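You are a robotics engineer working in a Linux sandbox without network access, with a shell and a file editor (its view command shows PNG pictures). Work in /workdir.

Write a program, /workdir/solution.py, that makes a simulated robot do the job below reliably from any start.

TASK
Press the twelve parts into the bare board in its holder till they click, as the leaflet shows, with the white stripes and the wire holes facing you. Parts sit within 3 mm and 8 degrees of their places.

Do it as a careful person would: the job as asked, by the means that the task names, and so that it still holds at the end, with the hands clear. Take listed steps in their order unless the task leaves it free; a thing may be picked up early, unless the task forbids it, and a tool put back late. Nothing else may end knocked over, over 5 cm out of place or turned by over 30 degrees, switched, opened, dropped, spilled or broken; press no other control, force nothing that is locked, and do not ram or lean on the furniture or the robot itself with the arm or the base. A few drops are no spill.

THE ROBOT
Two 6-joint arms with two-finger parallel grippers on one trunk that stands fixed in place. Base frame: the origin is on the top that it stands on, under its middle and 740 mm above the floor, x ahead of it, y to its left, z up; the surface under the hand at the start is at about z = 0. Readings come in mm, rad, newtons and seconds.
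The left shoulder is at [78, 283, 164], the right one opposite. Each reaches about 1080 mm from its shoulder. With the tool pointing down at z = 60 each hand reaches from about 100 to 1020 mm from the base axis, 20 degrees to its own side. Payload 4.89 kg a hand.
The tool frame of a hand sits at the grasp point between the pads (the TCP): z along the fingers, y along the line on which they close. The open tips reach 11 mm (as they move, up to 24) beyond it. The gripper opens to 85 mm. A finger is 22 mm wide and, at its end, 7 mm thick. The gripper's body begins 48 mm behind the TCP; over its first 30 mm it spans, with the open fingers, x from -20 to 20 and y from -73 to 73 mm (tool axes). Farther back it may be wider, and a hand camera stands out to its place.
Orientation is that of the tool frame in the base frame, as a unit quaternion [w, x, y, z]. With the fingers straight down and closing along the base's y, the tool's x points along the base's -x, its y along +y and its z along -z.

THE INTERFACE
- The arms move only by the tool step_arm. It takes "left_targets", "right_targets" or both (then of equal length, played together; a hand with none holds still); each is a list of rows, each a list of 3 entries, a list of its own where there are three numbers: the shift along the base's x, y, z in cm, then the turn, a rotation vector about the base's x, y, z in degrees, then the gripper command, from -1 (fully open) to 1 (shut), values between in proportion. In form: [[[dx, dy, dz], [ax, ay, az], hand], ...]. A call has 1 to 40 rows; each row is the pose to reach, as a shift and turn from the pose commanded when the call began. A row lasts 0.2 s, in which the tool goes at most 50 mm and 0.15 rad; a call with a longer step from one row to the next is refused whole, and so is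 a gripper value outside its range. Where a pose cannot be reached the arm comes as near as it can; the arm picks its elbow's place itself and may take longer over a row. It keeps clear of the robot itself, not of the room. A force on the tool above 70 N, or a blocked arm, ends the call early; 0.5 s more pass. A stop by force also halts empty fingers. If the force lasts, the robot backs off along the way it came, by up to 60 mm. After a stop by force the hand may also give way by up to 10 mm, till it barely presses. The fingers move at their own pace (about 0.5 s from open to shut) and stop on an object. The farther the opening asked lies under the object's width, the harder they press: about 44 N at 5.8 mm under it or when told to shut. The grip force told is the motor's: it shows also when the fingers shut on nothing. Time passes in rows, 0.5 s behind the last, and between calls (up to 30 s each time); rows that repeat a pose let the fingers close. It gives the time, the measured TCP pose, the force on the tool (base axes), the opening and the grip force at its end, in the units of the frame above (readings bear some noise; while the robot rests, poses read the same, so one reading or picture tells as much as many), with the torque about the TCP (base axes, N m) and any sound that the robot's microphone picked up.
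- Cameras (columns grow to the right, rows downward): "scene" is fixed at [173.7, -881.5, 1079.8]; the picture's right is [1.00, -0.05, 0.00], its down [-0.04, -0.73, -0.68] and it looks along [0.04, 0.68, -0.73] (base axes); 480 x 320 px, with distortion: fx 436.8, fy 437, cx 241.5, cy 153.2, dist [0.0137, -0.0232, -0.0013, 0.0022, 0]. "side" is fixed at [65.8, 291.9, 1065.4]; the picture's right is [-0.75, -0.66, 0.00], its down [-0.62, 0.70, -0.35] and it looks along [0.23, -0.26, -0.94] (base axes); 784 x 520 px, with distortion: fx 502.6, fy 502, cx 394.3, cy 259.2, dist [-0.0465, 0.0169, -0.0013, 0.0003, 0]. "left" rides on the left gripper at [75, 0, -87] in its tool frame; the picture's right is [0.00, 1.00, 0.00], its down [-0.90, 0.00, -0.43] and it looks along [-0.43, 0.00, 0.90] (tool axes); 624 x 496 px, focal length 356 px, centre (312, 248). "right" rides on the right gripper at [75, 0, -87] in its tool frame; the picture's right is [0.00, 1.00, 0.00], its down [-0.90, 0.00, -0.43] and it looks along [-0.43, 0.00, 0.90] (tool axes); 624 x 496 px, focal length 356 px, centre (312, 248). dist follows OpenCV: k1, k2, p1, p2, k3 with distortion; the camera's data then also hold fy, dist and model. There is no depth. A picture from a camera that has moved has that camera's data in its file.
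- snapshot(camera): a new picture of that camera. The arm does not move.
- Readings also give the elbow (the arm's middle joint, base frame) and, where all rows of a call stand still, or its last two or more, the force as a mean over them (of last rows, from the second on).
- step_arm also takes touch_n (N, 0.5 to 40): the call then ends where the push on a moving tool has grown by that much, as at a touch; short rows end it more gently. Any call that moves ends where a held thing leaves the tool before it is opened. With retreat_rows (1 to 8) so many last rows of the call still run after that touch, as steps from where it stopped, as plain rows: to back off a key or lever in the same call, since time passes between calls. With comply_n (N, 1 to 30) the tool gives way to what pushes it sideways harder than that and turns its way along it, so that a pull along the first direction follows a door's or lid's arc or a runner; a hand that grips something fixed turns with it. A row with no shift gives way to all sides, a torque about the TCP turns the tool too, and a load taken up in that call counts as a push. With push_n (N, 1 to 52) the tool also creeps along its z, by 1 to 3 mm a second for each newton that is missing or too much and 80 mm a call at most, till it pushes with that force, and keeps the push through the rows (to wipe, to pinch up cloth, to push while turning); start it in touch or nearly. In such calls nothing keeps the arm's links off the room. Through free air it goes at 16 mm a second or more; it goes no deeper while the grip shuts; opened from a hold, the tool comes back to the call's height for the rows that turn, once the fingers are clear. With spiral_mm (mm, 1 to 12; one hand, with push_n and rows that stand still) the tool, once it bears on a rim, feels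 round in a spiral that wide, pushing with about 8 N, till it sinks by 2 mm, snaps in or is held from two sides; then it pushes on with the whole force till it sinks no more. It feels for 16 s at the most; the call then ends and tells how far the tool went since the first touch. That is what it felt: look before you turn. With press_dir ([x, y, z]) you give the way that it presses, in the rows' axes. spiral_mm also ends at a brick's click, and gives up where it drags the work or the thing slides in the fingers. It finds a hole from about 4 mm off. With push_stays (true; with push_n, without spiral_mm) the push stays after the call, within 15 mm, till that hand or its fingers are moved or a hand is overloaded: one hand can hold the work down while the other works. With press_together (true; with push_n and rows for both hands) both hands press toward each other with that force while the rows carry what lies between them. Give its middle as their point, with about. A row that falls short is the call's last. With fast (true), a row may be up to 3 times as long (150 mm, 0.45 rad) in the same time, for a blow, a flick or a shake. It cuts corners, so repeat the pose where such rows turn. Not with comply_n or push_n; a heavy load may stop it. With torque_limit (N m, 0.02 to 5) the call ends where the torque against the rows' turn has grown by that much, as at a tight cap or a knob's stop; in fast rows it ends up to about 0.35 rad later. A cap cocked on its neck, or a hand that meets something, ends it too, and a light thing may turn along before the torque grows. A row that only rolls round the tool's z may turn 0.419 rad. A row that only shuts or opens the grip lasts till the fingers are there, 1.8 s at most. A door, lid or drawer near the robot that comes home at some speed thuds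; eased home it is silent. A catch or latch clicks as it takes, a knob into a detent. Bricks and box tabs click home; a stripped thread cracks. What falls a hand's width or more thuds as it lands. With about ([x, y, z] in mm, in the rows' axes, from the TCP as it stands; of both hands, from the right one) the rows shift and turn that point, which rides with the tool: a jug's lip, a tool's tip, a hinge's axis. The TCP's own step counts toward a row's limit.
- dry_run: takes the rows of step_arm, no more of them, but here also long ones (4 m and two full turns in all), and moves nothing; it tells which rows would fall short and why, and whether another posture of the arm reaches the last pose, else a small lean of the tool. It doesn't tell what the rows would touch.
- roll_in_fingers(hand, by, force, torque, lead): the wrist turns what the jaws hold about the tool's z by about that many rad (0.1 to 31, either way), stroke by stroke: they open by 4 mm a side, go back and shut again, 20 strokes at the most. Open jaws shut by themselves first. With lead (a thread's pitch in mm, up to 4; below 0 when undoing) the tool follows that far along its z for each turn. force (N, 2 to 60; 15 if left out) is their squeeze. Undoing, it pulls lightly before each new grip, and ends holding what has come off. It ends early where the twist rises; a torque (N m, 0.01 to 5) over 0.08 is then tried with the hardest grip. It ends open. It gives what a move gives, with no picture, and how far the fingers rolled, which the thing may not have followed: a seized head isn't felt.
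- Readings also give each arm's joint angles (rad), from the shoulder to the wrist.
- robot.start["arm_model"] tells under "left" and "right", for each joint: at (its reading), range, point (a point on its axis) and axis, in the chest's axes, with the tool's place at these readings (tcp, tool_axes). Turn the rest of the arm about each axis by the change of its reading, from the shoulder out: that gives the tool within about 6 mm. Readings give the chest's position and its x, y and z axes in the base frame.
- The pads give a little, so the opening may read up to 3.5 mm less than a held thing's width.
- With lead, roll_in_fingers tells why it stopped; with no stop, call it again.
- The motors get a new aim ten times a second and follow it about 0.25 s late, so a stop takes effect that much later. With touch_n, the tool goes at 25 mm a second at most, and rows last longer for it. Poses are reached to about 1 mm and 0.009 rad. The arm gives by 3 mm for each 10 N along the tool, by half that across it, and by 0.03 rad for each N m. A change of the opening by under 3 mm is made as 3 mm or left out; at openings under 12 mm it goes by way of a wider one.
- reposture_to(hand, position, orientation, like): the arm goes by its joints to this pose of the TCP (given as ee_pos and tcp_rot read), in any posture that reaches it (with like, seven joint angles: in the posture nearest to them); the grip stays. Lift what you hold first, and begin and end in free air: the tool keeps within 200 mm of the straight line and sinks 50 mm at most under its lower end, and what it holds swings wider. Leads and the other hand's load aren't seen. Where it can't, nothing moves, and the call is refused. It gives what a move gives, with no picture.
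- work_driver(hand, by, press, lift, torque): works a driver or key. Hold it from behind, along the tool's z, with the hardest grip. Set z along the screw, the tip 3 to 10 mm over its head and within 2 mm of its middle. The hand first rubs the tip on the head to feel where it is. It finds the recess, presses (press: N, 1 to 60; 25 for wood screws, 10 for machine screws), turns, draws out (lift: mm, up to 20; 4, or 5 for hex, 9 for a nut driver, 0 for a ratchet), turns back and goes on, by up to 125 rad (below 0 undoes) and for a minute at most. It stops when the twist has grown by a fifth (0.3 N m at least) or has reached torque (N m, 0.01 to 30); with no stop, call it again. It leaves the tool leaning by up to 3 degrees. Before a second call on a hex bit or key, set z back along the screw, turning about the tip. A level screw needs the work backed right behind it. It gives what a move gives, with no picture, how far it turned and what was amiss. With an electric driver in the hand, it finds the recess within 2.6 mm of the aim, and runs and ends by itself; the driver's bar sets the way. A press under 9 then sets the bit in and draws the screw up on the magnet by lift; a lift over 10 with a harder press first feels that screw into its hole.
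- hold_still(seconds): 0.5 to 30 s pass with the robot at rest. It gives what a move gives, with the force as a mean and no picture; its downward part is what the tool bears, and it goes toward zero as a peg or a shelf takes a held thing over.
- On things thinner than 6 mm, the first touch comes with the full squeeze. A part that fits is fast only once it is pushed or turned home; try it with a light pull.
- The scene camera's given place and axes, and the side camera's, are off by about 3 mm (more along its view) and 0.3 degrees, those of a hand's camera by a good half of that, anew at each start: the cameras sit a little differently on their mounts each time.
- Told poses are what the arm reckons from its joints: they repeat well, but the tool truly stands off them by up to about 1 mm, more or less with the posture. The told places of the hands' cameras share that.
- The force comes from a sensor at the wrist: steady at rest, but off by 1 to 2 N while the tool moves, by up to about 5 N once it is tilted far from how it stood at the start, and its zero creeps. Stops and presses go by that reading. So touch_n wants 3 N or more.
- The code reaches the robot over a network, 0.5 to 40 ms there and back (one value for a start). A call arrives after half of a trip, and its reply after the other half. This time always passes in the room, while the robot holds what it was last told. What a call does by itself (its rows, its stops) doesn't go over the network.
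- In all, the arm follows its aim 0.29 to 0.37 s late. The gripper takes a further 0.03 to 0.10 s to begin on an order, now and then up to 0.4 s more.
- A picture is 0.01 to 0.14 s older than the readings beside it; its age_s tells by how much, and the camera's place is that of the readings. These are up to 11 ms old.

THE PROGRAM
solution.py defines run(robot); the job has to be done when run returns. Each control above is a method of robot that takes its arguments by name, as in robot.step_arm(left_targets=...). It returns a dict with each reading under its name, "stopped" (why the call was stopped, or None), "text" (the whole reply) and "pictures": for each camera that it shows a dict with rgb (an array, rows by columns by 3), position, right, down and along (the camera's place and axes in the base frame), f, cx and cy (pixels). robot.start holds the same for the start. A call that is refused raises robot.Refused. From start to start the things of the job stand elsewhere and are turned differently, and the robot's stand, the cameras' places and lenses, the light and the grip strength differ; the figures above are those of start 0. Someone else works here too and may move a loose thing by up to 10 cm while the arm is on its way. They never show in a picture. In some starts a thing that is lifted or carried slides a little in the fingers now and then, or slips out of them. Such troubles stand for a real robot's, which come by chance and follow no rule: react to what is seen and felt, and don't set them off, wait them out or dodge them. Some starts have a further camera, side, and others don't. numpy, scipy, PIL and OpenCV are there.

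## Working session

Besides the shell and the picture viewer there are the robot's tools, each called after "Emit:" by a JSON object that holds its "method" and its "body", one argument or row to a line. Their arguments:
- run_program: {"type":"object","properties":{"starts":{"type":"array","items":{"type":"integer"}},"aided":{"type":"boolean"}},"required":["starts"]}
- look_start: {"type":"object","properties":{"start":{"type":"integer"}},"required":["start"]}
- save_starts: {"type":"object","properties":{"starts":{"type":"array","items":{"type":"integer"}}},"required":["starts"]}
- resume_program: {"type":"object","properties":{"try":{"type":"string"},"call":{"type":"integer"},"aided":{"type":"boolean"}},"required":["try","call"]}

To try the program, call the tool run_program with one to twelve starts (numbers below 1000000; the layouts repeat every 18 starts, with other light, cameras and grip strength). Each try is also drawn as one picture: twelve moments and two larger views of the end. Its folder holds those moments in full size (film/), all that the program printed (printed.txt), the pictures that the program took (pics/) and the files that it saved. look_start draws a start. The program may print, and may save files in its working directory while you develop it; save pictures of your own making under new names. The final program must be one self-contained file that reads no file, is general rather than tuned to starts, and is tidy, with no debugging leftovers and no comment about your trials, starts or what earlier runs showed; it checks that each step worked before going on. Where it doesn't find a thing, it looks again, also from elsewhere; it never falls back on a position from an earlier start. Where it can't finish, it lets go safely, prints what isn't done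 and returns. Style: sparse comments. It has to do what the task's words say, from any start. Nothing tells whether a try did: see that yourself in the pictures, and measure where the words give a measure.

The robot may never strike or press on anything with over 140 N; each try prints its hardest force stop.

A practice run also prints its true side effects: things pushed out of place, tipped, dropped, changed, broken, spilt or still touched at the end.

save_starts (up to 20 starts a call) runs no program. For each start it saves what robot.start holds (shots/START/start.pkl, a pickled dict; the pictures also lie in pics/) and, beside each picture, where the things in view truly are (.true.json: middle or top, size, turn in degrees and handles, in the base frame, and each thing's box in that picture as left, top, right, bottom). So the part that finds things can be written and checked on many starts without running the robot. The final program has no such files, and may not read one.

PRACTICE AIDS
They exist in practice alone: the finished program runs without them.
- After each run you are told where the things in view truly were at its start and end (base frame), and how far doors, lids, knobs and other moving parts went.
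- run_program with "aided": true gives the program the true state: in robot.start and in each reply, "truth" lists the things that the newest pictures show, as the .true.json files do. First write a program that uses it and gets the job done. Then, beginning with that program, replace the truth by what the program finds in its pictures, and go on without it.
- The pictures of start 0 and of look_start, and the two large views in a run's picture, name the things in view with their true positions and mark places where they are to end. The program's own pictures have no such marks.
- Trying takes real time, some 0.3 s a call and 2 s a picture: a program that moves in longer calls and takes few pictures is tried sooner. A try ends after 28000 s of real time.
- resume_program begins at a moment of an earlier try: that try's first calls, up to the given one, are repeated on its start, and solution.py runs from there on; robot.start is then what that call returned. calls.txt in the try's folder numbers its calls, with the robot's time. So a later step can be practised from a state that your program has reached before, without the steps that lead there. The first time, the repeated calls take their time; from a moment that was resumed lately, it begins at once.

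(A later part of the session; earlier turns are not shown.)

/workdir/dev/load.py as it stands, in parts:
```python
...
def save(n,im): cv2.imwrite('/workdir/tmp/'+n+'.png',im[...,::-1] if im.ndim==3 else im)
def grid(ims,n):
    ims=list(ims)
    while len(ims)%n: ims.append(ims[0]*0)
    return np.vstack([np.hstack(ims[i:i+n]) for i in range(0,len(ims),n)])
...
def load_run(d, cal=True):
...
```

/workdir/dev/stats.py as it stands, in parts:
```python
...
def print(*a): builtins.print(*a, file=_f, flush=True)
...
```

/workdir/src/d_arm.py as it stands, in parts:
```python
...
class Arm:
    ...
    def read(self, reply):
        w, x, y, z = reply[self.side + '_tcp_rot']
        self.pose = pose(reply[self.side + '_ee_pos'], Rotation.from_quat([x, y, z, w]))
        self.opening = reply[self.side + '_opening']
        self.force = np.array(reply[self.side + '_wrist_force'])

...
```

```bash
cd /workdir; cat src/f_job.py dev/aid.py dev/stats.py dev/load.py tmp/plan.py
```

```text
# ---------------------------------------------------------------- the job


class Job:
    def __init__(self, robot):
        self.robot = robot
        self.arms = [Arm(robot, 'left'), Arm(robot, 'right')]
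        self.bench = Bench(self.arms)

    def travel(self, arm, goal, opening=None, load=None):
        opening = arm.asked if opening is None else opening
        path = self.bench.route(arm, arm.pose, goal, load.width if load else max(opening, arm.opening), load)
        if path is None:
            raise Trouble(f'the {arm.side} hand has no free way')
        arm.follow(path, opening, check=True)

    def park(self, arm):
        if norm(arm.pose[:3, 3] - arm.rest[:3, 3]) > 10:
            self.travel(arm, arm.rest)

    def take_turn(self, arm):
        self.park(self.arms[arm is self.arms[0]])

    def look_at(self, point, distance, yaw, pitch=25, arms=None):
        """A view of a point, from as nearly the given way as an arm can manage."""
        ways = lattice(np.arange(-180, 180, 15), [0, 12, 25, 38, 50], [distance, distance + 35])
        T = np.array([aiming(point, d, y + yaw, p) for y, p, d in ways])
        costs = []
        for arm in self.arms:
            free = (self.bench.arm_room(arm, T, True) > 8) & (box_gap(placed(T, gripper_balls(85)), self.bench.boxes()) > 15)
            cost = (ways[:, 0] / 30) ** 2 + ((ways[:, 1] - pitch) / 14) ** 2 + (ways[:, 2] > distance) / 2
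            cost += (np.maximum(arm.posture(T)[:, 1] - 500, 0) / 110) ** 2 + (norm(arm.pose - arm.rest) < 10)
            costs.append(np.where(free & (arm in (arms or self.arms)), cost, np.inf))
        costs = np.array(costs)
        for k, i in zip(*np.unravel_index(np.argsort(costs, axis=None)[:8], costs.shape)):
            if np.isfinite(costs[k, i]):
                try:
                    self.take_turn(self.arms[k])
                    self.travel(self.arms[k], T[i], 85)
                    return self.arms[k].look()
                except Trouble as trouble:
                    print(trouble)
        raise Trouble('no arm can look there')

    def overview(self):
        """Views from high above that cover the bench."""
        x, y = (310, 20) if self.bench.board is None else self.bench.board[:2, 3]
        return [self.look_at(np.array([x + dx, y + dy, 0]), 440, yaw, 0)
                for dx, dy, yaw in ((60, -400, 0), (30, -220, 90), (60, 0, 0), (30, 220, -90), (60, 400, 0))]

    def find_board(self, near):
        for arm in self.arms[::-1]:
            views, boards = [], []
            for yaw in (0, 90, -90, 45, -45):
                if len(views) < 3:
                    view = self.look_at(near - 15 * turn('z', yaw)[:3, 0], 215, yaw, arms=[arm])
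                    board = match_board(view, near)
                    if board is not None:
                        views.append(view)
                        boards.append(board)
                        near = board[:3, 3]
            if len(views) < 2:
                raise Trouble('the board is not to be seen')
            arm.board, arm.mount = calibrate(views, boards)
            self.bench.board = arm.board

    def choose(self, name, x, y):
        kind, options = KINDS[name], []
        site = self.bench.board @ pose((x, y, 0))
        goals = [site] if kind.keyed else [site, site @ turn('z', 180)]
        for part in self.bench.parts:
            if part.name == name and part.state == 'loose':
                options += [(plan, part) for plan in self.bench.plans(part, part.pose, goals)]
        for plan, part in sorted(options, key=lambda option: option[0].cost):
            if self.workable(part, plan):
                return part, plan
        raise Trouble(f'there is no way to take a {name}')

    def workable(self, part, plan):
        arm, take = plan.arm, part.pose @ plan.grasp
        part.grasp, part.width = plan.grasp, plan.width
        self.take_turn(arm)
        there = self.bench.route(arm, arm.pose, take @ BACK, plan.width + SLACK)
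        on = self.bench.route(arm, shifted(take, 8 * UP), shifted(plan.goal @ plan.grasp, HOVER * UP), plan.width, part)
        return there and on and arm.can_follow([*there[::len(there) // 12 + 1], take @ BACK, take,
                                                *on[::len(on) // 24 + 1], plan.goal @ plan.grasp], plan.width + SLACK)

    def pick(self, part, plan):
        arm = plan.arm
        self.travel(arm, part.pose @ plan.grasp @ BACK, plan.width + SLACK)
        self.confirm(part, arm)
        take = part.pose @ plan.grasp
        arm.follow([take @ BACK] + line(take @ BACK, take, 12), touch_n=9)
        arm.grip(0)
        if abs(arm.opening - plan.width) > 3.5:
            raise Trouble(f'the {part.name} is not in the grip')
        part.grasp, part.width, part.state = inv(part.pose) @ arm.pose, plan.width, 'held'
        arm.follow(line(arm.pose, shifted(arm.pose, 10 * UP), 5))

    def press(self, part, plan):
        arm = plan.arm
        goal = arm.board @ inv(self.bench.board) @ plan.goal
        self.travel(arm, shifted(goal @ part.grasp, HOVER * UP), load=part)
        self.measure_grasp(part, arm)
        arm.follow(line(arm.pose, shifted(goal @ part.grasp, (PIN + 2.5) * UP), 5), touch_n=8)
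        reply = arm.step(arm.rows([arm.pose] * 3, 0), push_n=22, spiral_mm=4, press_dir=[0, 0, -1])
        part.pose = arm.pose @ inv(part.grasp)
        self.note(part, plan, reply)
        arm.grip(plan.width + SLACK - 1)
        part.pose, part.state = plan.goal, 'seated' if 'snap' in reply['text'] else 'loose'
        arm.follow(line(arm.pose, shifted(arm.pose, 45 * UP), 12))
        self.check_seat(part, arm)
import pickle, time, json
np.set_printoptions(precision=2, suppress=True, linewidth=170)
def true_pose(t):
    return flat(*t['centre'][:2], RAIL_Z if abs(t['foot_top_z'][0] - 6.5) < 1.1 else t['foot_top_z'][0] + PIN, t['yaw'])
def fill(bench, truth):
    bench.parts = [Part(t['name'], true_pose(t)) for t in truth if t['name'] in KINDS]
    bench.trays = [flat(*t['centre'][:2], 0, t['yaw']) for t in truth if 'tray' in t['name']]
    bench.leaflet = [flat(*t['centre'][:2], 0, t['yaw']) for t in truth if 'leaflet' in t['name']][0]
def all_truth(s):
    import glob
    out = []
    for f in sorted(glob.glob(f'/workdir/shots/{s}/pics/*.true.json')):
        for t in json.load(open(f))['things']:
            if not any(u['name'] == t['name'] and u['centre'] == t['centre'] for u in out): out.append(t)
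    return out
TRAYS = {0:((231,337,7),(320,-293,-9)),1:((189,224,18),(257,-375,-11)),2:((289,309,-24),(249,-324,-13)),3:((303,353,17),(269,-291,25)),4:((309,353,-14),(279,-319,22)),5:((335,320,15),(228,-302,-16)),6:((260,417,-2),(149,-216,-1)),7:((327,413,5),(220,-207,30)),8:((303,324,25),(325,-279,12)),9:((218,246,6),(322,-406,-4)),10:((354,455,-9),(178,-201,10)),11:((221,152,4),(246,-516,17)),12:((242,331,23),(204,-277,-2)),13:((324,416,5),(192,-201,-29)),14:((358,461,1),(274,-186,-23)),15:((261,357,-5),(327,-316,-4)),16:((254,407,13),(206,-250,8)),17:((298,416,14),(165,-193,-16))}
BOARDS = [(310,20),(310,-80),(260,-30),(310,20),(310,20),(310,20),(260,70),(310,120),(310,20),(310,-80),(310,120),(310,-180),(310,20),(310,120),(310,120),(310,20),(210,70),(310,120)]
GRID = [{'black': (-68, 38, 0), 'blue': (0, 38, 0), 'yellow': (68, 38, 90), 'orange': (-68, -38, 0), 'brown': (0, -38, 90), 'copper': (68, -38, 0)},
        {'heat': (-68, 38, 0), 'brown': (0, 38, 0), 'black': (68, 38, -90), 'red': (-68, -38, 90), 'grey': (0, -38, 0), 'blue': (68, -38, 0)}]
FULL = {n.split()[0]: n for n in KINDS}
def layout(bench, s):
    bench.trays = [flat(x, y, 0, a - 90) for x, y, a in TRAYS[s]]
    bench.parts = [Part(FULL[k], T @ flat(g[0], g[1], RAIL_Z, g[2])) for T, G in zip(bench.trays, GRID) for k, g in G.items()]
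    bench.board = flat(*BOARDS[s], BOARD_Z, -90)
    bench.leaflet = [flat(*t['centre'][:2], 0, t['yaw']) for t in all_truth(s) if 'leaflet' in t['name']][0]
def park_pose(arm): return pose((400, 1.15 * arm.base[1], 330)) @ DOWN
import builtins
_f = open('dev.txt', 'w')
def print(*a): builtins.print(*a, file=_f, flush=True)
class Spy:
    def __init__(s, robot):
        s.robot = robot; s.start = robot.start; s.Refused = robot.Refused; s.log = []; s.tag = ''; s.truth = robot.start.get('truth'); s.n = 0; s.time = 0
    def __getattr__(s, name):
        def call(**kw):
            r = getattr(s.robot, name)(**kw); s.n += 1; s.time = r.get('time_s', s.time)
            if name == 'snapshot':
                s.truth = r.get('truth'); h = kw['camera']; p = dict(r['pictures'][h]); p['png'] = cv2.imencode('.png', p.pop('rgb'))[1]
                s.log.append(dict(tag=s.tag, hand=h, pic=p, read=s.last, truth=s.truth, n=s.n))
            elif name == 'dry_run':
                if 'fall short' in r['text']: print('   dry', r['text'][:130])
            else:
                s.last = {k: v for k, v in r.items() if k not in ('pictures', 'text', 'truth')}
                ex = [l for l in r['text'].split('\n') if not l.startswith(('left_', 'right_', 'chest', 'time_s', 'head pan', 'hardest press', 'stops so far')) and 'joints allow' not in l and 'sank and bears' not in l and 'since the first' not in l and l != 'heard: snap']
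                if ex: print('   !!', s.n, round(s.time), ex)
            return r
        return call

class Aided(Job):
    def near(s, part, r=120):
        c = apply(part.pose, part.kind.middle)
        t = [t for t in s.robot.truth or [] if t['name'] == part.name and norm(t['centre'] - c) < r]
        return min(t, key=lambda t: norm(t['centre'] - c)) if t else None
    def look(s, tag, arm, **extra):
        s.robot.tag = tag; v = arm.look(); s.robot.log[-1].update(extra); return v
    def confirm(s, part, arm):
        s.look('pre', arm, name=part.name, guess=part.pose)
        t = s.near(part)
        if t is None or norm(t['centre'][:2] - part.pose[:2, 3]) > 3:
            print('   MOVED', part.name, part.pose[:3, 3], t); s.resurvey = True; raise Trouble('moved')
    def measure_grasp(s, part, arm):
        part.pose = arm.pose @ inv(part.grasp)
        s.look('hover', arm, name=part.name, guess=part.pose)
        t = s.near(part, 40)
        if t:
            d = np.r_[t['centre'][:2], t['foot_top_z'][0] + PIN] - part.pose[:3, 3]
            print('   hover off', d, 'yaw', round((t['yaw'] - heading(part.pose) + 180) % 360 - 180), 'tilt', t['tilt'], 'open', arm.opening, 'carry %.1f' % (s.robot.time - s.t0))
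            if d[2] < -1.5: part.grasp = inv(shifted(part.pose, d[2] * UP)) @ arm.pose
    def note(s, part, plan, reply):
        print('   press', 'SNAP' if 'snap' in reply['text'] else 'NOSNAP', part.pose[:3, 3] - plan.goal[:3, 3], [l[-20:] for l in reply['text'].split('\n') if 'since the first' in l], (reply['stopped'] or '')[30:60])
    def check_seat(s, part, arm):
        s.look('after', arm, name=part.name, guess=part.pose)
        t = s.near(part, 40)
        if t: print('   seat', np.r_[t['centre'][:2], t['foot_top_z'][0] + PIN] - part.pose[:3, 3], round((t['yaw'] - heading(part.pose) + 180) % 360 - 180), t['tilt'])
    def things(s, views_from):
        out = []
        for l in s.robot.log[views_from:][::-1]:
            for t in l['truth']:
                if not any(u['name'] == t['name'] and norm(np.subtract(u['centre'], t['centre'])) < 5 for u in out): out.append(t)
        return out
    def refill(s, first):
        T = s.things(first); seated = [p for p in s.bench.parts if p.state == 'seated']
        fill(s.bench, T); s.bench.parts = []
        for t in T:
            if t['name'] in KINDS and not any(norm(p.pose[:2, 3] - t['centre'][:2]) < 4 for p in seated):
                p = Part(t['name'], true_pose(t))
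                if t['tilt'] > 5 or abs(p.pose[2, 3] - RAIL_Z) > 1.5:
                    p.pose = flat(*t['centre'][:2], t['foot_top_z'][0], t['yaw']); p.name = 'junk'; p.t = t
                s.bench.parts.append(p)
        s.bench.parts += seated

def run(robot):
    spy = Spy(robot); job = Aided(spy); b = job.bench
    try:
        for arm in job.arms:
            arm.follow(line(arm.pose, shifted(arm.pose, UP * max(350 - arm.pose[2, 3], 0)), 35))
        for arm in job.arms: arm.follow(arm.sweep(arm.pose, arm.rest), check=True)
        spy.tag = 'first'; b.board = flat(*green_patch([job.look_at(np.array([340, 0, 0]), 440, 0, 0)]), -90)
        spy.tag = 'over'; views = job.overview(); job.refill(0); print('parts', len(b.parts), 'trays', len(b.trays))
        spy.tag = 'board'; job.find_board(green_patch(views)); print('board', [(a.board[:2, 3], round(heading(a.board), 2)) for a in job.arms])
        spy.tag = 'tray'
        for T in b.trays[::-1]:
            for yaw in (0, 110, -110): job.look_at(T[:3, 3] + 20 * UP - 25 * turn('z', yaw)[:3, 0], 250, yaw)
        print('survey time', spy.time)
        for name, x, y in SITES:
            for attempt in range(2):
                job.resurvey = False; part = None
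                try:
                    part, plan = job.choose(name, x, y)
                    print('==', name, plan.arm.side, 'w', plan.width, 'lean', round(180 - tilt(plan.grasp)), 'cost %.1f' % plan.cost, 'call', spy.n, 't', round(spy.time))
                    job.pick(part, plan); job.t0 = spy.time
                    job.press(part, plan); break
                except Trouble as e:
                    print('   TROUBLE', e, 'call', spy.n)
                    if part is None: break
                    arm = plan.arm; dropped = part.state == 'held'
                    print('   hand', arm.pose[:3, 3], arm.opening, 'after %.1f' % (spy.time - getattr(job, 't0', 0)))
                    job.look('lost', arm, name=name, guess=part.pose)
                    arm.grip(plan.width + SLACK); arm.follow(line(arm.pose, shifted(arm.pose, 50 * UP)))
                    part.state = 'lost'; first = len(spy.log); spy.tag = 'over2'; job.overview(); job.refill(first)
                    for p in b.parts:
                        if p.name == 'junk' and p.t['name'] == name:
                            print('   DROPPED', p.t); spy.tag = 'dropped'
                            for yaw in (0, 110, -110):
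                                try: job.look_at(np.array(p.t['centre']), 170, yaw); spy.log[-1].update(name=name, thing=p.t)
                                except Trouble as e: print(e)
                    if dropped: break
        for arm in job.arms: job.park(arm)
        spy.tag = 'end'; job.look_at(b.board[:3, 3] + 15 * UP, 260, 0, 38)
        print('time', spy.time)
    finally:
        pickle.dump(dict(log=spy.log, cal={a.side: (a.board, a.mount) for a in job.arms}), open('log.pkl', 'wb'))
import glob
for _f in sorted(glob.glob('/workdir/src/*.py')): exec(compile(open(_f).read(), _f, 'exec'))
exec(open('/workdir/dev/aid.py').read())
def save(n,im): cv2.imwrite('/workdir/tmp/'+n+'.png',im[...,::-1] if im.ndim==3 else im)
def grid(ims,n):
    ims=list(ims)
    while len(ims)%n: ims.append(ims[0]*0)
    return np.vstack([np.hstack(ims[i:i+n]) for i in range(0,len(ims),n)])
class FakeArm:
    def __init__(s, side, read, mount):
        w, x, y, z = read[side + '_tcp_rot']; s.side = side
        s.pose = pose(read[side + '_ee_pos'], Rotation.from_quat([x, y, z, w])); s.opening = read[side + '_opening']; s.mount = mount
def load_run(d, cal=True):
    D = pickle.load(open(f'/workdir/runs/{d}/log.pkl', 'rb')); out = []
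    for l in D['log']:
        if 'left_tcp_rot' not in l['read']:
            q = l['pic']; C = pose(q['position'], Rotation.from_matrix(np.array([q['right'], q['down'], q['along']]).T))
            a = np.radians(25.4); T = C @ inv(pose(CAMERA, np.array([[0, 1, 0], [-np.cos(a), 0, -np.sin(a)], [-np.sin(a), 0, np.cos(a)]]).T))
            w = [float(t.split(' w ')[1].split()[0]) for t in open(f'/workdir/runs/{d}/printed.txt') if t.startswith('==') and int(t.split('call ')[1].split()[0]) < l['n']]
            l['read'] = {l['hand'] + '_ee_pos': T[:3, 3], l['hand'] + '_tcp_rot': np.roll(Rotation.from_matrix(T[:3, :3]).as_quat(), 1),
                         l['hand'] + '_opening': w[-1] + {'pre': 11, 'after': 10, 'hover': 0, 'lost': 0}[l['tag']] if l['tag'] in ('pre', 'after', 'hover', 'lost') else 85}
        p = dict(l['pic']); p['rgb'] = cv2.imdecode(p['png'], 1)
        v = View(p, FakeArm(l['hand'], l['read'], D['cal'][l['hand']][1] if cal else np.eye(4))); v.l = l; v.tag = l['tag']; v.board = D['cal'][l['hand']][0]; v.run = d; out.append(v)
    return out
exec(open('/workdir/dev/load.py').read())
import sys
class R: start=pickle.load(open('shots/3/start.pkl','rb'))
arms=[Arm(R,s) for s in('left','right')]
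for a in arms: a.pose=a.rest
for s in map(int,sys.argv[1:]):
    b=Bench(arms); layout(b,s); t=time.time(); out=[]
    for name,x,y in SITES:
        site=b.board@pose((x,y,0)); goals=[site] if KINDS[name].keyed else [site,site@turn('z',180)]
        c=[(pl,p) for p in b.parts if p.name==name and p.state=='loose' for pl in b.plans(p,p.pose,goals)[:1]]
        if not c: out.append(name[:3]+' NONE'); continue
        pl,p=min(c,key=lambda c:c[0].cost); p.grasp=pl.grasp
        r1=b.route(pl.arm,pl.arm.pose,p.pose@pl.grasp@BACK,pl.width+SLACK)
        r2=b.route(pl.arm,shifted(p.pose@pl.grasp,8*UP),shifted(pl.goal@pl.grasp,16*UP),pl.width,p)
        out.append('%s %s%d l%d c%.0f%s'%(name[:3],pl.arm.side[0],pl.width,round(180-tilt(pl.grasp)),pl.cost,'' if r1 and r2 else ' NOROUTE'))
        p.pose=pl.goal; p.state='seated'
    print(s,'%.0fs'%(time.time()-t),'|'.join(out),flush=True)
```

Emit:
{"method": "run_program", "body": {
  "starts": [8,19,20,22,23,25,27,28],
  "aided": true
}}

```text
start 8: the program ran to its end; ended at 509 s after 281 calls; force stops 0; side effects: none; picture: runs/010_start8/film.png
truly, at the start (base frame, mm): black capacitor middle [309.0, 402.0, 31.0], turned -65.0 degrees; black capacitor middle [376.0, -338.0, 31.0], turned -168.0 degrees; yellow transformer middle [366.0, 278.0, 27.0], turned 25.0 degrees; heat sink middle [348.0, -205.0, 28.0], turned -78.0 degrees; copper choke middle [297.0, 246.0, 26.0], turned -65.0 degrees; red film capacitor middle [274.0, -221.0, 19.0], turned 12.0 degrees; brown capacitor middle [269.0, 308.0, 23.0], turned 25.0 degrees; brown capacitor middle [362.0, -272.0, 23.0], turned -78.0 degrees; blue relay middle [338.0, 340.0, 21.0], turned -65.0 degrees; blue relay middle [302.0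, -354.0, 21.0], turned -78.0 degrees; orange terminal block middle [240.0, 370.0, 20.0], turned -65.0 degrees; grey terminal block middle [288.0, -287.0, 20.0], turned -78.0 degrees; leaflet middle [577.0, 1.0, 133.0], turned -91.0 degrees; right parts tray middle [325.0, -280.0, 6.0], turned -78.0 degrees
truly, at the end (base frame, mm): black capacitor middle [358.0, 64.0, 50.0], turned -90.0 degrees; black capacitor middle [358.0, 110.0, 50.0], turned -91.0 degrees; yellow transformer middle [356.0, 12.0, 46.0], turned -90.0 degrees; heat sink middle [362.0, -55.0, 47.0], turned -90.0 degrees; copper choke middle [306.0, 104.0, 45.0], turned -90.0 degrees; red film capacitor middle [306.0, 50.0, 38.0], turned 90.0 degrees; brown capacitor middle [310.0, -60.0, 42.0], turned -90.0 degrees; brown capacitor middle [310.0, -16.0, 42.0], turned -90.0 degrees; blue relay middle [258.0, 50.0, 40.0], turned -90.0 degrees; blue relay middle [258.0, -2.0, 40.0], turned -91.0 degrees; orange terminal block middle [254.0, 104.0, 39.0], turned -90.0 degrees; grey terminal block middle [254.0, -60.0, 39.0], turned -90.0 degrees; leaflet middle [577.0, 1.0, 133.0], turned -91.0 degrees; right parts tray middle [325.0, -280.0, 6.0], turned -78.0 degrees; left parts tray middle [303.0, 324.0, 6.0], turned -65.0 degrees

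start 19: the program ran to its end; ended at 533 s after 285 calls; force stops 0; side effects: none; picture: runs/010_start19/film.png
truly, at the start (base frame, mm): black capacitor middle [204.0, 300.0, 31.0], turned -72.0 degrees; black capacitor middle [280.0, -449.0, 31.0], turned 169.0 degrees; yellow transformer middle [245.0, 171.0, 27.0], turned 18.0 degrees; heat sink middle [307.0, -316.0, 28.0], turned -101.0 degrees; copper choke middle [173.0, 148.0, 26.0], turned -72.0 degrees; red film capacitor middle [233.0, -301.0, 19.0], turned -11.0 degrees; brown capacitor middle [152.0, 212.0, 23.0], turned 18.0 degrees; brown capacitor middle [294.0, -383.0, 23.0], turned -101.0 degrees; blue relay middle [225.0, 235.0, 21.0], turned -72.0 degrees; blue relay middle [206.0, -434.0, 21.0], turned -101.0 degrees; orange terminal block middle [132.0, 277.0, 20.0], turned -72.0 degrees; grey terminal block middle [219.0, -368.0, 20.0], turned -101.0 degrees; leaflet middle [574.0, -151.0, 133.0], turned -83.0 degrees
truly, at the end (base frame, mm): black capacitor middle [358.0, -36.0, 50.0], turned -95.0 degrees; black capacitor middle [358.0, 10.0, 50.0], turned -90.0 degrees; yellow transformer middle [356.0, -88.0, 46.0], turned -90.0 degrees; heat sink middle [362.0, -155.0, 47.0], turned -90.0 degrees; copper choke middle [306.0, 4.0, 45.0], turned -90.0 degrees; red film capacitor middle [306.0, -50.0, 38.0], turned 89.0 degrees; brown capacitor middle [310.0, -116.0, 42.0], turned -91.0 degrees; brown capacitor middle [310.0, -160.0, 42.0], turned -90.0 degrees; blue relay middle [258.0, -50.0, 40.0], turned -90.0 degrees; blue relay middle [258.0, -102.0, 41.0], turned 90.0 degrees; orange terminal block middle [254.0, 4.0, 39.0], turned -91.0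 degrees; grey terminal block middle [254.0, -160.0, 40.0], turned -91.0 degrees; right parts tray middle [257.0, -375.0, 6.0], turned -101.0 degrees; leaflet middle [574.0, -151.0, 133.0], turned -83.0 degrees; left parts tray middle [189.0, 224.0, 6.0], turned -72.0 degrees

start 20: the program ran to its end; ended at 539 s after 288 calls; force stops 0; side effects: none; picture: runs/010_start20/film.png
truly, at the start (base frame, mm): black capacitor middle [352.0, 356.0, 31.0], turned -114.0 degrees; black capacitor middle [271.0, -399.0, 31.0], turned 167.0 degrees; yellow transformer middle [296.0, 232.0, 27.0], turned -24.0 degrees; heat sink middle [302.0, -266.0, 28.0], turned -103.0 degrees; copper choke middle [226.0, 263.0, 26.0], turned -114.0 degrees; red film capacitor middle [228.0, -249.0, 19.0], turned -13.0 degrees; brown capacitor middle [254.0, 325.0, 23.0], turned -24.0 degrees; brown capacitor middle [286.0, -333.0, 23.0], turned -103.0 degrees; blue relay middle [324.0, 294.0, 21.0], turned -114.0 degrees; blue relay middle [197.0, -381.0, 21.0], turned -103.0 degrees; orange terminal block middle [282.0, 387.0, 20.0], turned -114.0 degrees; grey terminal block middle [212.0, -315.0, 20.0], turned -103.0 degrees; leaflet middle [528.0, 22.0, 133.0], turned -94.0 degrees; right parts tray middle [249.0, -324.0, 6.0], turned -103.0 degrees; left parts tray middle [289.0, 309.0, 6.0], turned -114.0 degrees
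truly, at the end (base frame, mm): black capacitor middle [308.0, 60.0, 50.0], turned -90.0 degrees; black capacitor middle [308.0, 14.0, 50.0], turned -90.0 degrees; yellow transformer middle [306.0, -38.0, 46.0], turned -90.0 degrees; heat sink middle [312.0, -105.0, 47.0], turned -90.0 degrees; copper choke middle [256.0, 54.0, 45.0], turned -90.0 degrees; red film capacitor middle [256.0, 0.0, 38.0], turned -89.0 degrees; brown capacitor middle [260.0, -110.0, 42.0], turned -90.0 degrees; brown capacitor middle [260.0, -66.0, 42.0], turned -89.0 degrees; blue relay middle [208.0, 0.0, 40.0], turned -90.0 degrees; blue relay middle [208.0, -52.0, 40.0], turned -90.0 degrees; orange terminal block middle [204.0, 54.0, 39.0], turned -91.0 degrees; grey terminal block middle [204.0, -110.0, 39.0], turned -90.0 degrees; leaflet middle [528.0, 22.0, 133.0], turned -94.0 degrees; right parts tray middle [249.0, -324.0, 6.0], turned -103.0 degrees; left parts tray middle [289.0, 309.0, 6.0], turned -114.0 degrees

start 22: the program ran to its end; ended at 544 s after 283 calls; force stops 0; side effects: none; picture: runs/010_start22/film.png
truly, at the start (base frame, mm): black capacitor middle [362.0, 409.0, 31.0], turned -104.0 degrees; black capacitor middle [340.0, -367.0, 31.0], turned -158.0 degrees; yellow transformer middle [330.0, 277.0, 27.0], turned -14.0 degrees; heat sink middle [289.0, -241.0, 28.0], turned -68.0 degrees; copper choke middle [256.0, 296.0, 26.0], turned -104.0 degrees; red film capacitor middle [219.0, -270.0, 19.0], turned 22.0 degrees; brown capacitor middle [272.0, 362.0, 23.0], turned -14.0 degrees; brown capacitor middle [315.0, -304.0, 23.0], turned -68.0 degrees; blue relay middle [346.0, 343.0, 21.0], turned -104.0 degrees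; blue relay middle [270.0, -396.0, 21.0], turned -68.0 degrees; orange terminal block middle [289.0, 428.0, 20.0], turned -104.0 degrees; grey terminal block middle [244.0, -333.0, 20.0], turned -68.0 degrees; leaflet middle [560.0, 71.0, 133.0], turned -97.0 degrees; left parts tray middle [309.0, 352.0, 6.0], turned -104.0 degrees
truly, at the end (base frame, mm): black capacitor middle [358.0, 110.0, 50.0], turned -91.0 degrees; black capacitor middle [358.0, 64.0, 52.0], turned -90.0 degrees; yellow transformer middle [356.0, 12.0, 46.0], turned -90.0 degrees; heat sink middle [362.0, -55.0, 47.0], turned -90.0 degrees; copper choke middle [306.0, 104.0, 45.0], turned -90.0 degrees; red film capacitor middle [306.0, 50.0, 38.0], turned -90.0 degrees; brown capacitor middle [310.0, -60.0, 42.0], turned -90.0 degrees; brown capacitor middle [310.0, -16.0, 42.0], turned -90.0 degrees; blue relay middle [258.0, 50.0, 40.0], turned -90.0 degrees; blue relay middle [258.0, -2.0, 40.0], turned -90.0 degrees; orange terminal block middle [254.0, 104.0, 39.0], turned -90.0 degrees; grey terminal block middle [254.0, -60.0, 39.0], turned -90.0 degrees; leaflet middle [560.0, 71.0, 133.0], turned -97.0 degrees; right parts tray middle [280.0, -318.0, 6.0], turned -68.0 degrees; left parts tray middle [309.0, 352.0, 6.0], turned -104.0 degrees

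start 23: the program ran to its end; ended at 538 s after 281 calls; force stops 0; side effects: none; picture: runs/010_start23/film.png
truly, at the start (base frame, mm): black capacitor middle [355.0, 395.0, 31.0], turned -75.0 degrees; black capacitor middle [245.0, -378.0, 31.0], turned 164.0 degrees; yellow transformer middle [389.0, 264.0, 27.0], turned 15.0 degrees; heat sink middle [283.0, -248.0, 28.0], turned -106.0 degrees; copper choke middle [315.0, 244.0, 26.0], turned -75.0 degrees; red film capacitor middle [211.0, -226.0, 19.0], turned -16.0 degrees; brown capacitor middle [298.0, 310.0, 23.0], turned 15.0 degrees; brown capacitor middle [264.0, -313.0, 23.0], turned -106.0 degrees; blue relay middle [372.0, 329.0, 21.0], turned -75.0 degrees; blue relay middle [172.0, -357.0, 21.0], turned -106.0 degrees; orange terminal block middle [281.0, 376.0, 20.0], turned -75.0 degrees; grey terminal block middle [191.0, -292.0, 20.0], turned -106.0 degrees; leaflet middle [599.0, -3.0, 133.0], turned -89.0 degrees; left parts tray middle [335.0, 320.0, 6.0], turned -75.0 degrees; right parts tray middle [228.0, -302.0, 6.0], turned -106.0 degrees
truly, at the end (base frame, mm): black capacitor middle [358.0, 110.0, 50.0], turned -91.0 degrees; black capacitor middle [358.0, 64.0, 50.0], turned -90.0 degrees; yellow transformer middle [356.0, 12.0, 46.0], turned -90.0 degrees; heat sink middle [362.0, -55.0, 47.0], turned -90.0 degrees; copper choke middle [306.0, 104.0, 45.0], turned -90.0 degrees; red film capacitor middle [306.0, 50.0, 38.0], turned -90.0 degrees; brown capacitor middle [310.0, -60.0, 42.0], turned -92.0 degrees; brown capacitor middle [310.0, -16.0, 42.0], turned -90.0 degrees; blue relay middle [258.0, 50.0, 40.0], turned -90.0 degrees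; blue relay middle [258.0, -2.0, 40.0], turned -90.0 degrees; orange terminal block middle [254.0, 104.0, 39.0], turned -90.0 degrees; grey terminal block middle [254.0, -60.0, 39.0], turned -91.0 degrees; left parts tray middle [335.0, 320.0, 6.0], turned -75.0 degrees; leaflet middle [599.0, -3.0, 133.0], turned -89.0 degrees; right parts tray middle [228.0, -302.0, 6.0], turned -106.0 degrees

start 25: the program ran to its end; ended at 541 s after 283 calls; force stops 0; side effects: none; picture: runs/010_start25/film.png
truly, at the start (base frame, mm): black capacitor middle [359.0, 483.0, 31.0], turned -85.0 degrees; black capacitor middle [287.0, -247.0, 31.0], turned -150.0 degrees; yellow transformer middle [370.0, 348.0, 27.0], turned 5.0 degrees; heat sink middle [219.0, -129.0, 28.0], turned -60.0 degrees; copper choke middle [294.0, 342.0, 26.0], turned -85.0 degrees; red film capacitor middle [153.0, -167.0, 19.0], turned 30.0 degrees; brown capacitor middle [288.0, 409.0, 23.0], turned 5.0 degrees; brown capacitor middle [253.0, -188.0, 23.0], turned -60.0 degrees; blue relay middle [364.0, 415.0, 21.0], turned -85.0 degrees; blue relay middle [221.0, -285.0, 21.0], turned -60.0 degrees; orange terminal block middle [283.0, 477.0, 20.0], turned -85.0 degrees; grey terminal block middle [187.0, -226.0, 20.0], turned -60.0 degrees; leaflet middle [555.0, 84.0, 133.0], turned -95.0 degrees
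truly, at the end (base frame, mm): black capacitor middle [358.0, 210.0, 50.0], turned -91.0 degrees; black capacitor middle [358.0, 164.0, 52.0], turned -94.0 degrees; yellow transformer middle [356.0, 112.0, 46.0], turned -90.0 degrees; heat sink middle [362.0, 45.0, 47.0], turned -89.0 degrees; copper choke middle [306.0, 204.0, 45.0], turned -90.0 degrees; red film capacitor middle [306.0, 150.0, 38.0], turned 90.0 degrees; brown capacitor middle [310.0, 40.0, 42.0], turned -90.0 degrees; brown capacitor middle [310.0, 84.0, 42.0], turned -90.0 degrees; blue relay middle [258.0, 150.0, 40.0], turned -90.0 degrees; blue relay middle [258.0, 98.0, 40.0], turned -90.0 degrees; orange terminal block middle [254.0, 204.0, 39.0], turned -90.0 degrees; grey terminal block middle [254.0, 40.0, 40.0], turned -90.0 degrees; leaflet middle [555.0, 84.0, 133.0], turned -95.0 degrees; left parts tray middle [326.0, 412.0, 6.0], turned -85.0 degrees; right parts tray middle [220.0, -207.0, 6.0], turned -60.0 degrees

start 27: the program ran to its end; ended at 540 s after 305 calls; force stops 0; side effects: none; picture: runs/010_start27/film.png
truly, at the start (base frame, mm): black capacitor middle [249.0, 318.0, 31.0], turned -84.0 degrees; black capacitor middle [355.0, -476.0, 31.0], turned 176.0 degrees; yellow transformer middle [264.0, 183.0, 27.0], turned 6.0 degrees; heat sink middle [365.0, -341.0, 28.0], turned -94.0 degrees; copper choke middle [188.0, 175.0, 26.0], turned -84.0 degrees; red film capacitor middle [289.0, -335.0, 19.0], turned -4.0 degrees; brown capacitor middle [181.0, 242.0, 23.0], turned 6.0 degrees; brown capacitor middle [360.0, -409.0, 23.0], turned -94.0 degrees; blue relay middle [256.0, 250.0, 21.0], turned -84.0 degrees; blue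 relay middle [279.0, -471.0, 21.0], turned -94.0 degrees; orange terminal block middle [173.0, 310.0, 20.0], turned -84.0 degrees; grey terminal block middle [284.0, -403.0, 20.0], turned -94.0 degrees; leaflet middle [559.0, -131.0, 133.0], turned -94.0 degrees; right parts tray middle [322.0, -406.0, 6.0], turned -94.0 degrees
truly, at the end (base frame, mm): black capacitor middle [277.0, 294.0, 22.0], turned -84.0 degrees; black capacitor middle [358.0, 10.0, 50.0], turned -91.0 degrees; yellow transformer middle [356.0, -88.0, 46.0], turned -90.0 degrees; heat sink middle [362.0, -155.0, 47.0], turned -90.0 degrees; copper choke middle [306.0, 4.0, 45.0], turned -90.0 degrees; red film capacitor middle [306.0, -50.0, 38.0], turned 90.0 degrees; brown capacitor middle [310.0, -160.0, 42.0], turned -90.0 degrees; brown capacitor middle [310.0, -116.0, 42.0], turned -90.0 degrees; blue relay middle [258.0, -50.0, 40.0], turned -90.0 degrees; blue relay middle [258.0, -102.0, 40.0], turned -90.0 degrees; orange terminal block middle [254.0, 4.0, 39.0], turned -90.0 degrees; grey terminal block middle [254.0, -160.0, 39.0], turned -90.0 degrees; leaflet middle [559.0, -131.0, 133.0], turned -94.0 degrees; right parts tray middle [322.0, -406.0, 6.0], turned -94.0 degrees; left parts tray middle [219.0, 246.0, 6.0], turned -84.0 degrees

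start 28: the program ran to its end; ended at 524 s after 279 calls; force stops 0; side effects: none; picture: runs/010_start28/film.png
truly, at the start (base frame, mm): black capacitor middle [402.0, 517.0, 31.0], turned -99.0 degrees; black capacitor middle [227.0, -261.0, 31.0], turned -170.0 degrees; yellow transformer middle [381.0, 382.0, 27.0], turned -9.0 degrees; heat sink middle [203.0, -128.0, 28.0], turned -80.0 degrees; copper choke middle [306.0, 394.0, 26.0], turned -99.0 degrees; red film capacitor middle [128.0, -141.0, 19.0], turned 10.0 degrees; brown capacitor middle [316.0, 461.0, 23.0], turned -9.0 degrees; brown capacitor middle [215.0, -195.0, 23.0], turned -80.0 degrees; blue relay middle [392.0, 450.0, 21.0], turned -99.0 degrees; blue relay middle [153.0, -275.0, 21.0], turned -80.0 degrees; orange terminal block middle [327.0, 528.0, 20.0], turned -99.0 degrees; grey terminal block middle [141.0, -208.0, 20.0], turned -80.0 degrees; leaflet middle [570.0, 50.0, 133.0], turned -94.0 degrees
truly, at the end (base frame, mm): black capacitor middle [358.0, 210.0, 50.0], turned -90.0 degrees; black capacitor middle [358.0, 164.0, 50.0], turned -90.0 degrees; yellow transformer middle [356.0, 112.0, 47.0], turned -90.0 degrees; heat sink middle [362.0, 45.0, 47.0], turned -90.0 degrees; copper choke middle [306.0, 204.0, 45.0], turned -90.0 degrees; red film capacitor middle [306.0, 150.0, 38.0], turned 90.0 degrees; brown capacitor middle [310.0, 40.0, 42.0], turned -88.0 degrees; brown capacitor middle [310.0, 84.0, 42.0], turned -90.0 degrees; blue relay middle [258.0, 150.0, 40.0], turned -90.0 degrees; blue relay middle [258.0, 98.0, 40.0], turned -89.0 degrees; orange terminal block middle [254.0, 204.0, 39.0], turned -90.0 degrees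; grey terminal block middle [254.0, 40.0, 40.0], turned -90.0 degrees; leaflet middle [570.0, 50.0, 133.0], turned -94.0 degrees; right parts tray middle [178.0, -201.0, 6.0], turned -80.0 degrees; left parts tray middle [354.0, 455.0, 6.0], turned -99.0 degrees
```

```bash
cd /workdir; for s in 8 19 20 22 23 25 27 28; do echo "--- $s"; grep -E "TROUBLE|MOVED|DROPPED|NOSNAP|!!|dry|hand \[" runs/010_start$s/dev.txt | cut -c1-220; done; echo; for s in 19 22 25; do echo "--- $s"; sed -n 1,14p runs/010_start$s/dev.txt | cut -c1-200; done
```

```text
--- 8
--- 19
   press NOSNAP [ 1.59 -0.73  1.42] ['ch: [0.3, -1.1, 0.2]']  it sank and bears again, or i
   press NOSNAP [1.49 0.09 1.47] ['uch: [0.3, 1.2, 0.3]']  it sank and bears again, or i
--- 20
   dry right hand would fall short: row 12, 13, 14 (row 12: the arm would meet the robot's body; short by 24.0 mm and 0.0 rad; another po
--- 22
   press NOSNAP [ 0.47 -1.17  3.7 ] ['h: [1.1, -0.1, -0.1]'] 
--- 23
--- 25
   press NOSNAP [1.43 1.38 1.43] ['uch: [0.8, 2.3, 0.5]']  it sank and bears again, or i
   press NOSNAP [ 1.15 -0.17  1.35] ['ch: [1.1, -0.8, 0.2]']  it sank and bears again, or i
--- 27
   MOVED black capacitor [249. 318.  11.] {'name': 'black capacitor', 'centre': [286.0, 292.0, 24.0], 'size': [27.0, 27.0, 49.0], 'yaw': -84.0, 'tilt': 97, 'foot_top_z': [7.0, 41.0]}
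   TROUBLE moved call 80
   hand [258.2 314.1  90.4] 37.5 after 132.0
   DROPPED {'name': 'black capacitor', 'centre': [277.0, 294.0, 22.0], 'size': [27.0, 27.0, 49.0], 'yaw': -84.0, 'tilt': 76, 'foot_top_z': [0.0, 43.0]}
   TROUBLE there is no way to take a black capacitor call 130
--- 28
   press NOSNAP [0.9 1.1 1.4] ['uch: [0.5, 1.1, 0.1]'] it sank and bears again, or is
   press NOSNAP [0.02 1.15 1.1 ] ['ch: [-0.9, 1.4, 0.3]']  it sank and bears again, or i

--- 19
parts 12 trays 2
board [(array([309.03, -80.23]), np.float64(-90.22)), (array([310.13, -80.18]), np.float64(-89.93))]
survey time 124.2
== black capacitor right w 27 lean 10 cost 3.6 call 75 t 124
   hover off [-0.49  0.86 -0.7 ] yaw 0 tilt 0 open 26.8 carry 5.3
   press SNAP [1.24 0.75 0.33] ['h: [0.4, -1.3, -1.0]']  it sank and bears again, or i
   seat [0.62 0.42 0.5 ] 0 0
== black capacitor left w 27 lean 20 cost 4.5 call 92 t 160
   hover off [-0.09  0.61 -0.38] yaw -8 tilt 0 open 26.8 carry 5.1
   press SNAP [ 0.76  0.05 -0.2 ] ['ch: [1.0, 1.1, -4.3]'] it sank and bears again, or is
   seat [0.8  0.42 0.5 ] -5 0
== yellow transformer left w 34 lean 0 cost 1.6 call 107 t 193
   hover off [-0.4   0.03 -5.8 ] yaw 0 tilt 1 open 34.0 carry 6.0
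   press SNAP [ 1.6  -0.22  0.04] ['h: [-0.2, 1.6, -1.3]'] it sank and bears again, or is
--- 22
parts 12 trays 2
board [(array([310.94,  20.79]), np.float64(-89.97)), (array([310.18,  19.51]), np.float64(-89.98))]
survey time 128.2
== black capacitor left w 27 lean 0 cost 1.9 call 77 t 128
   hover off [-0.72  0.17  0.6 ] yaw 0 tilt 0 open 26.8 carry 3.9
   press SNAP [ 0.69 -0.75 -0.28] [': [-0.4, -0.5, -1.3]'] it sank and bears again, or is
   seat [-0.89 -0.81  0.5 ] -1 0
== black capacitor right w 27 lean 0 cost 2.2 call 96 t 168
   hover off [0.39 0.74 0.3 ] yaw 11 tilt 0 open 26.4 carry 5.0
   press NOSNAP [ 0.47 -1.17  3.7 ] ['h: [1.1, -0.1, -0.1]'] 
   seat [-0.92 -0.81  1.5 ] 0 0
== yellow transformer left w 34 lean 0 cost 1.3 call 113 t 213
   hover off [-0.02 -0.16  0.3 ] yaw 0 tilt 0 open 34.0 carry 5.0
   press SNAP [-0.46 -0.4  -0.17] [': [-0.2, -1.0, -1.3]'] it sank and bears again, or is
--- 25
parts 12 trays 2
board [(array([309.1 , 119.84]), np.float64(-89.98)), (array([309.93, 119.95]), np.float64(-90.13))]
survey time 130.5
== black capacitor left w 27 lean 0 cost 1.9 call 77 t 130
   hover off [-0.1 -0.   0.3] yaw -1 tilt 0 open 26.6 carry 4.4
   press SNAP [ 1.72 -0.4   0.15] ['ch: [0.0, 1.2, -1.3]'] it sank and bears again, or is
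   seat [0.93 0.14 0.5 ] -1 0
== black capacitor right w 27 lean 0 cost 2.5 call 96 t 173
   hover off [-0.01 -0.06 -0.2 ] yaw 1 tilt 0 open 26.6 carry 4.7
   press NOSNAP [1.43 1.38 1.43] ['uch: [0.8, 2.3, 0.5]']  it sank and bears again, or i
   seat [0.92 0.14 1.5 ] -4 0
== yellow transformer left w 34 lean 0 cost 1.4 call 113 t 210
   hover off [-0.17  1.08 -0.3 ] yaw 0 tilt 0 open 33.8 carry 5.6
   press SNAP [ 0.59 -0.74  0.1 ] ['h: [1.5, -0.1, -4.4]'] it sank and bears again, or is
```

```bash
cd /workdir; cat runs/010_start*/dev.txt | grep "hover off" | awk '{print}' | python3 -c "
import sys,re
import numpy as np
for l in sys.stdin:
    v=np.array(re.search(r'\[(.*?)\]',l).group(1).split(),float)
    t=float(l.split('tilt ')[1].split()[0]); y=int(l.split('yaw ')[1].split()[0])
    if abs(v).max()>1.8 or t>2 or abs(y)>2: print(l.strip())
"
```

```text
hover off [-0.09  0.61 -0.38] yaw -8 tilt 0 open 26.8 carry 5.1
hover off [-0.4   0.03 -5.8 ] yaw 0 tilt 1 open 34.0 carry 6.0
hover off [0.39 0.74 0.3 ] yaw 11 tilt 0 open 26.4 carry 5.0
hover off [-0.75  1.24 -2.19] yaw 0 tilt 0 open 12.8 carry 6.6
hover off [ 0.83 -0.87 -7.01] yaw 0 tilt 0 open 15.8 carry 3.5
hover off [-0.16 -0.3  -3.9 ] yaw 0 tilt 0 open 15.8 carry 4.7
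hover off [-0.37 -0.89 -2.31] yaw 0 tilt 0 open 13.9 carry 4.7
```

```bash
cd /workdir; for s in 19 25 28; do grep -B2 -A1 NOSNAP runs/010_start$s/dev.txt | cut -c1-160; done; ls runs/010_start22; sed -n 96,114p runs/010_start22/calls.txt | cut -c1-250
```

```text
== blue relay right w 29 lean 20 cost 12.4 call 228 t 427
   hover off [-0.5   0.49  0.1 ] yaw 0 tilt 0 open 28.8 carry 8.9
   press NOSNAP [ 1.59 -0.73  1.42] ['ch: [0.3, -1.1, 0.2]']  it sank and bears again, or i
   seat [1.05 0.03 1.5 ] 0 0
--
== grey terminal block right w 33 lean 30 cost 11.9 call 266 t 498
   hover off [ 0.26 -0.34 -0.33] yaw 0 tilt 0 open 32.8 carry 4.5
   press NOSNAP [1.49 0.09 1.47] ['uch: [0.3, 1.2, 0.3]']  it sank and bears again, or i
   seat [1.28 0.01 1.5 ] -1 0
== black capacitor right w 27 lean 0 cost 2.5 call 96 t 173
   hover off [-0.01 -0.06 -0.2 ] yaw 1 tilt 0 open 26.6 carry 4.7
   press NOSNAP [1.43 1.38 1.43] ['uch: [0.8, 2.3, 0.5]']  it sank and bears again, or i
   seat [0.92 0.14 1.5 ] -4 0
--
== grey terminal block right w 33 lean 10 cost 3.1 call 264 t 504
   hover off [0.2  0.48 0.4 ] yaw 0 tilt 0 open 32.8 carry 4.0
   press NOSNAP [ 1.15 -0.17  1.35] ['ch: [1.1, -0.8, 0.2]']  it sank and bears again, or i
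   seat [0.87 0.18 1.5 ] 0 0
== yellow transformer left w 34 lean 0 cost 1.6 call 111 t 200
   hover off [-0.8   0.   -0.51] yaw 0 tilt 0 open 34.0 carry 5.1
   press NOSNAP [0.9 1.1 1.4] ['uch: [0.5, 1.1, 0.1]'] it sank and bears again, or is
   seat [-0.22  0.36  1.5 ] 0 0
--
== grey terminal block right w 14 lean 10 cost 2.1 call 260 t 487
   hover off [-0.05  0.23 -0.19] yaw -1 tilt 1 open 14.0 carry 3.7
   press NOSNAP [0.02 1.15 1.1 ] ['ch: [-0.9, 1.4, 0.3]']  it sank and bears again, or i
   seat [-0.43  0.66  1.5 ] 0 0
calls.txt
dev.txt
film
film.png
log.pkl
pics
printed.txt
solution.py
96 168.2 s dry_run
97 168.3 s dry_run
98 173.6 s step_arm
99 173.6 s snapshot
100 176.3 s step_arm
101 177.8 s step_arm
102 179.4 s step_arm
103 179.5 s dry_run
104 184.4 s step_arm
105 184.4 s snapshot
106 186.1 s step_arm
107 203.6 s step_arm
108 205.8 s step_arm
109 207.7 s step_arm
110 207.8 s snapshot
111 208.1 s dry_run
112 213.4 s step_arm
113 213.5 s dry_run
114 213.6 s dry_run
```

```bash
cd /workdir; cat > tmp/t.py <<'E'
exec(open('/workdir/dev/load.py').read())
V=load_run('010_start27')
print([(i,v.tag) for i,v in enumerate(V)][14:36])
ims=[v.rgb for v in V if v.tag in('dropped','lost')]+[v.rgb for v in V if v.tag=='pre' and v.l['name']=='black capacitor']
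save('a',grid(ims[:6],3))
E
python3 tmp/t.py
```

```text
[(14, 'tray'), (15, 'tray'), (16, 'tray'), (17, 'tray'), (18, 'pre'), (19, 'lost'), (20, 'over2'), (21, 'over2'), (22, 'over2'), (23, 'over2'), (24, 'over2'), (25, 'dropped'), (26, 'dropped'), (27, 'dropped'), (28, 'pre'), (29, 'hover'), (30, 'after'), (31, 'pre'), (32, 'hover'), (33, 'after'), (34, 'pre'), (35, 'hover')]
```

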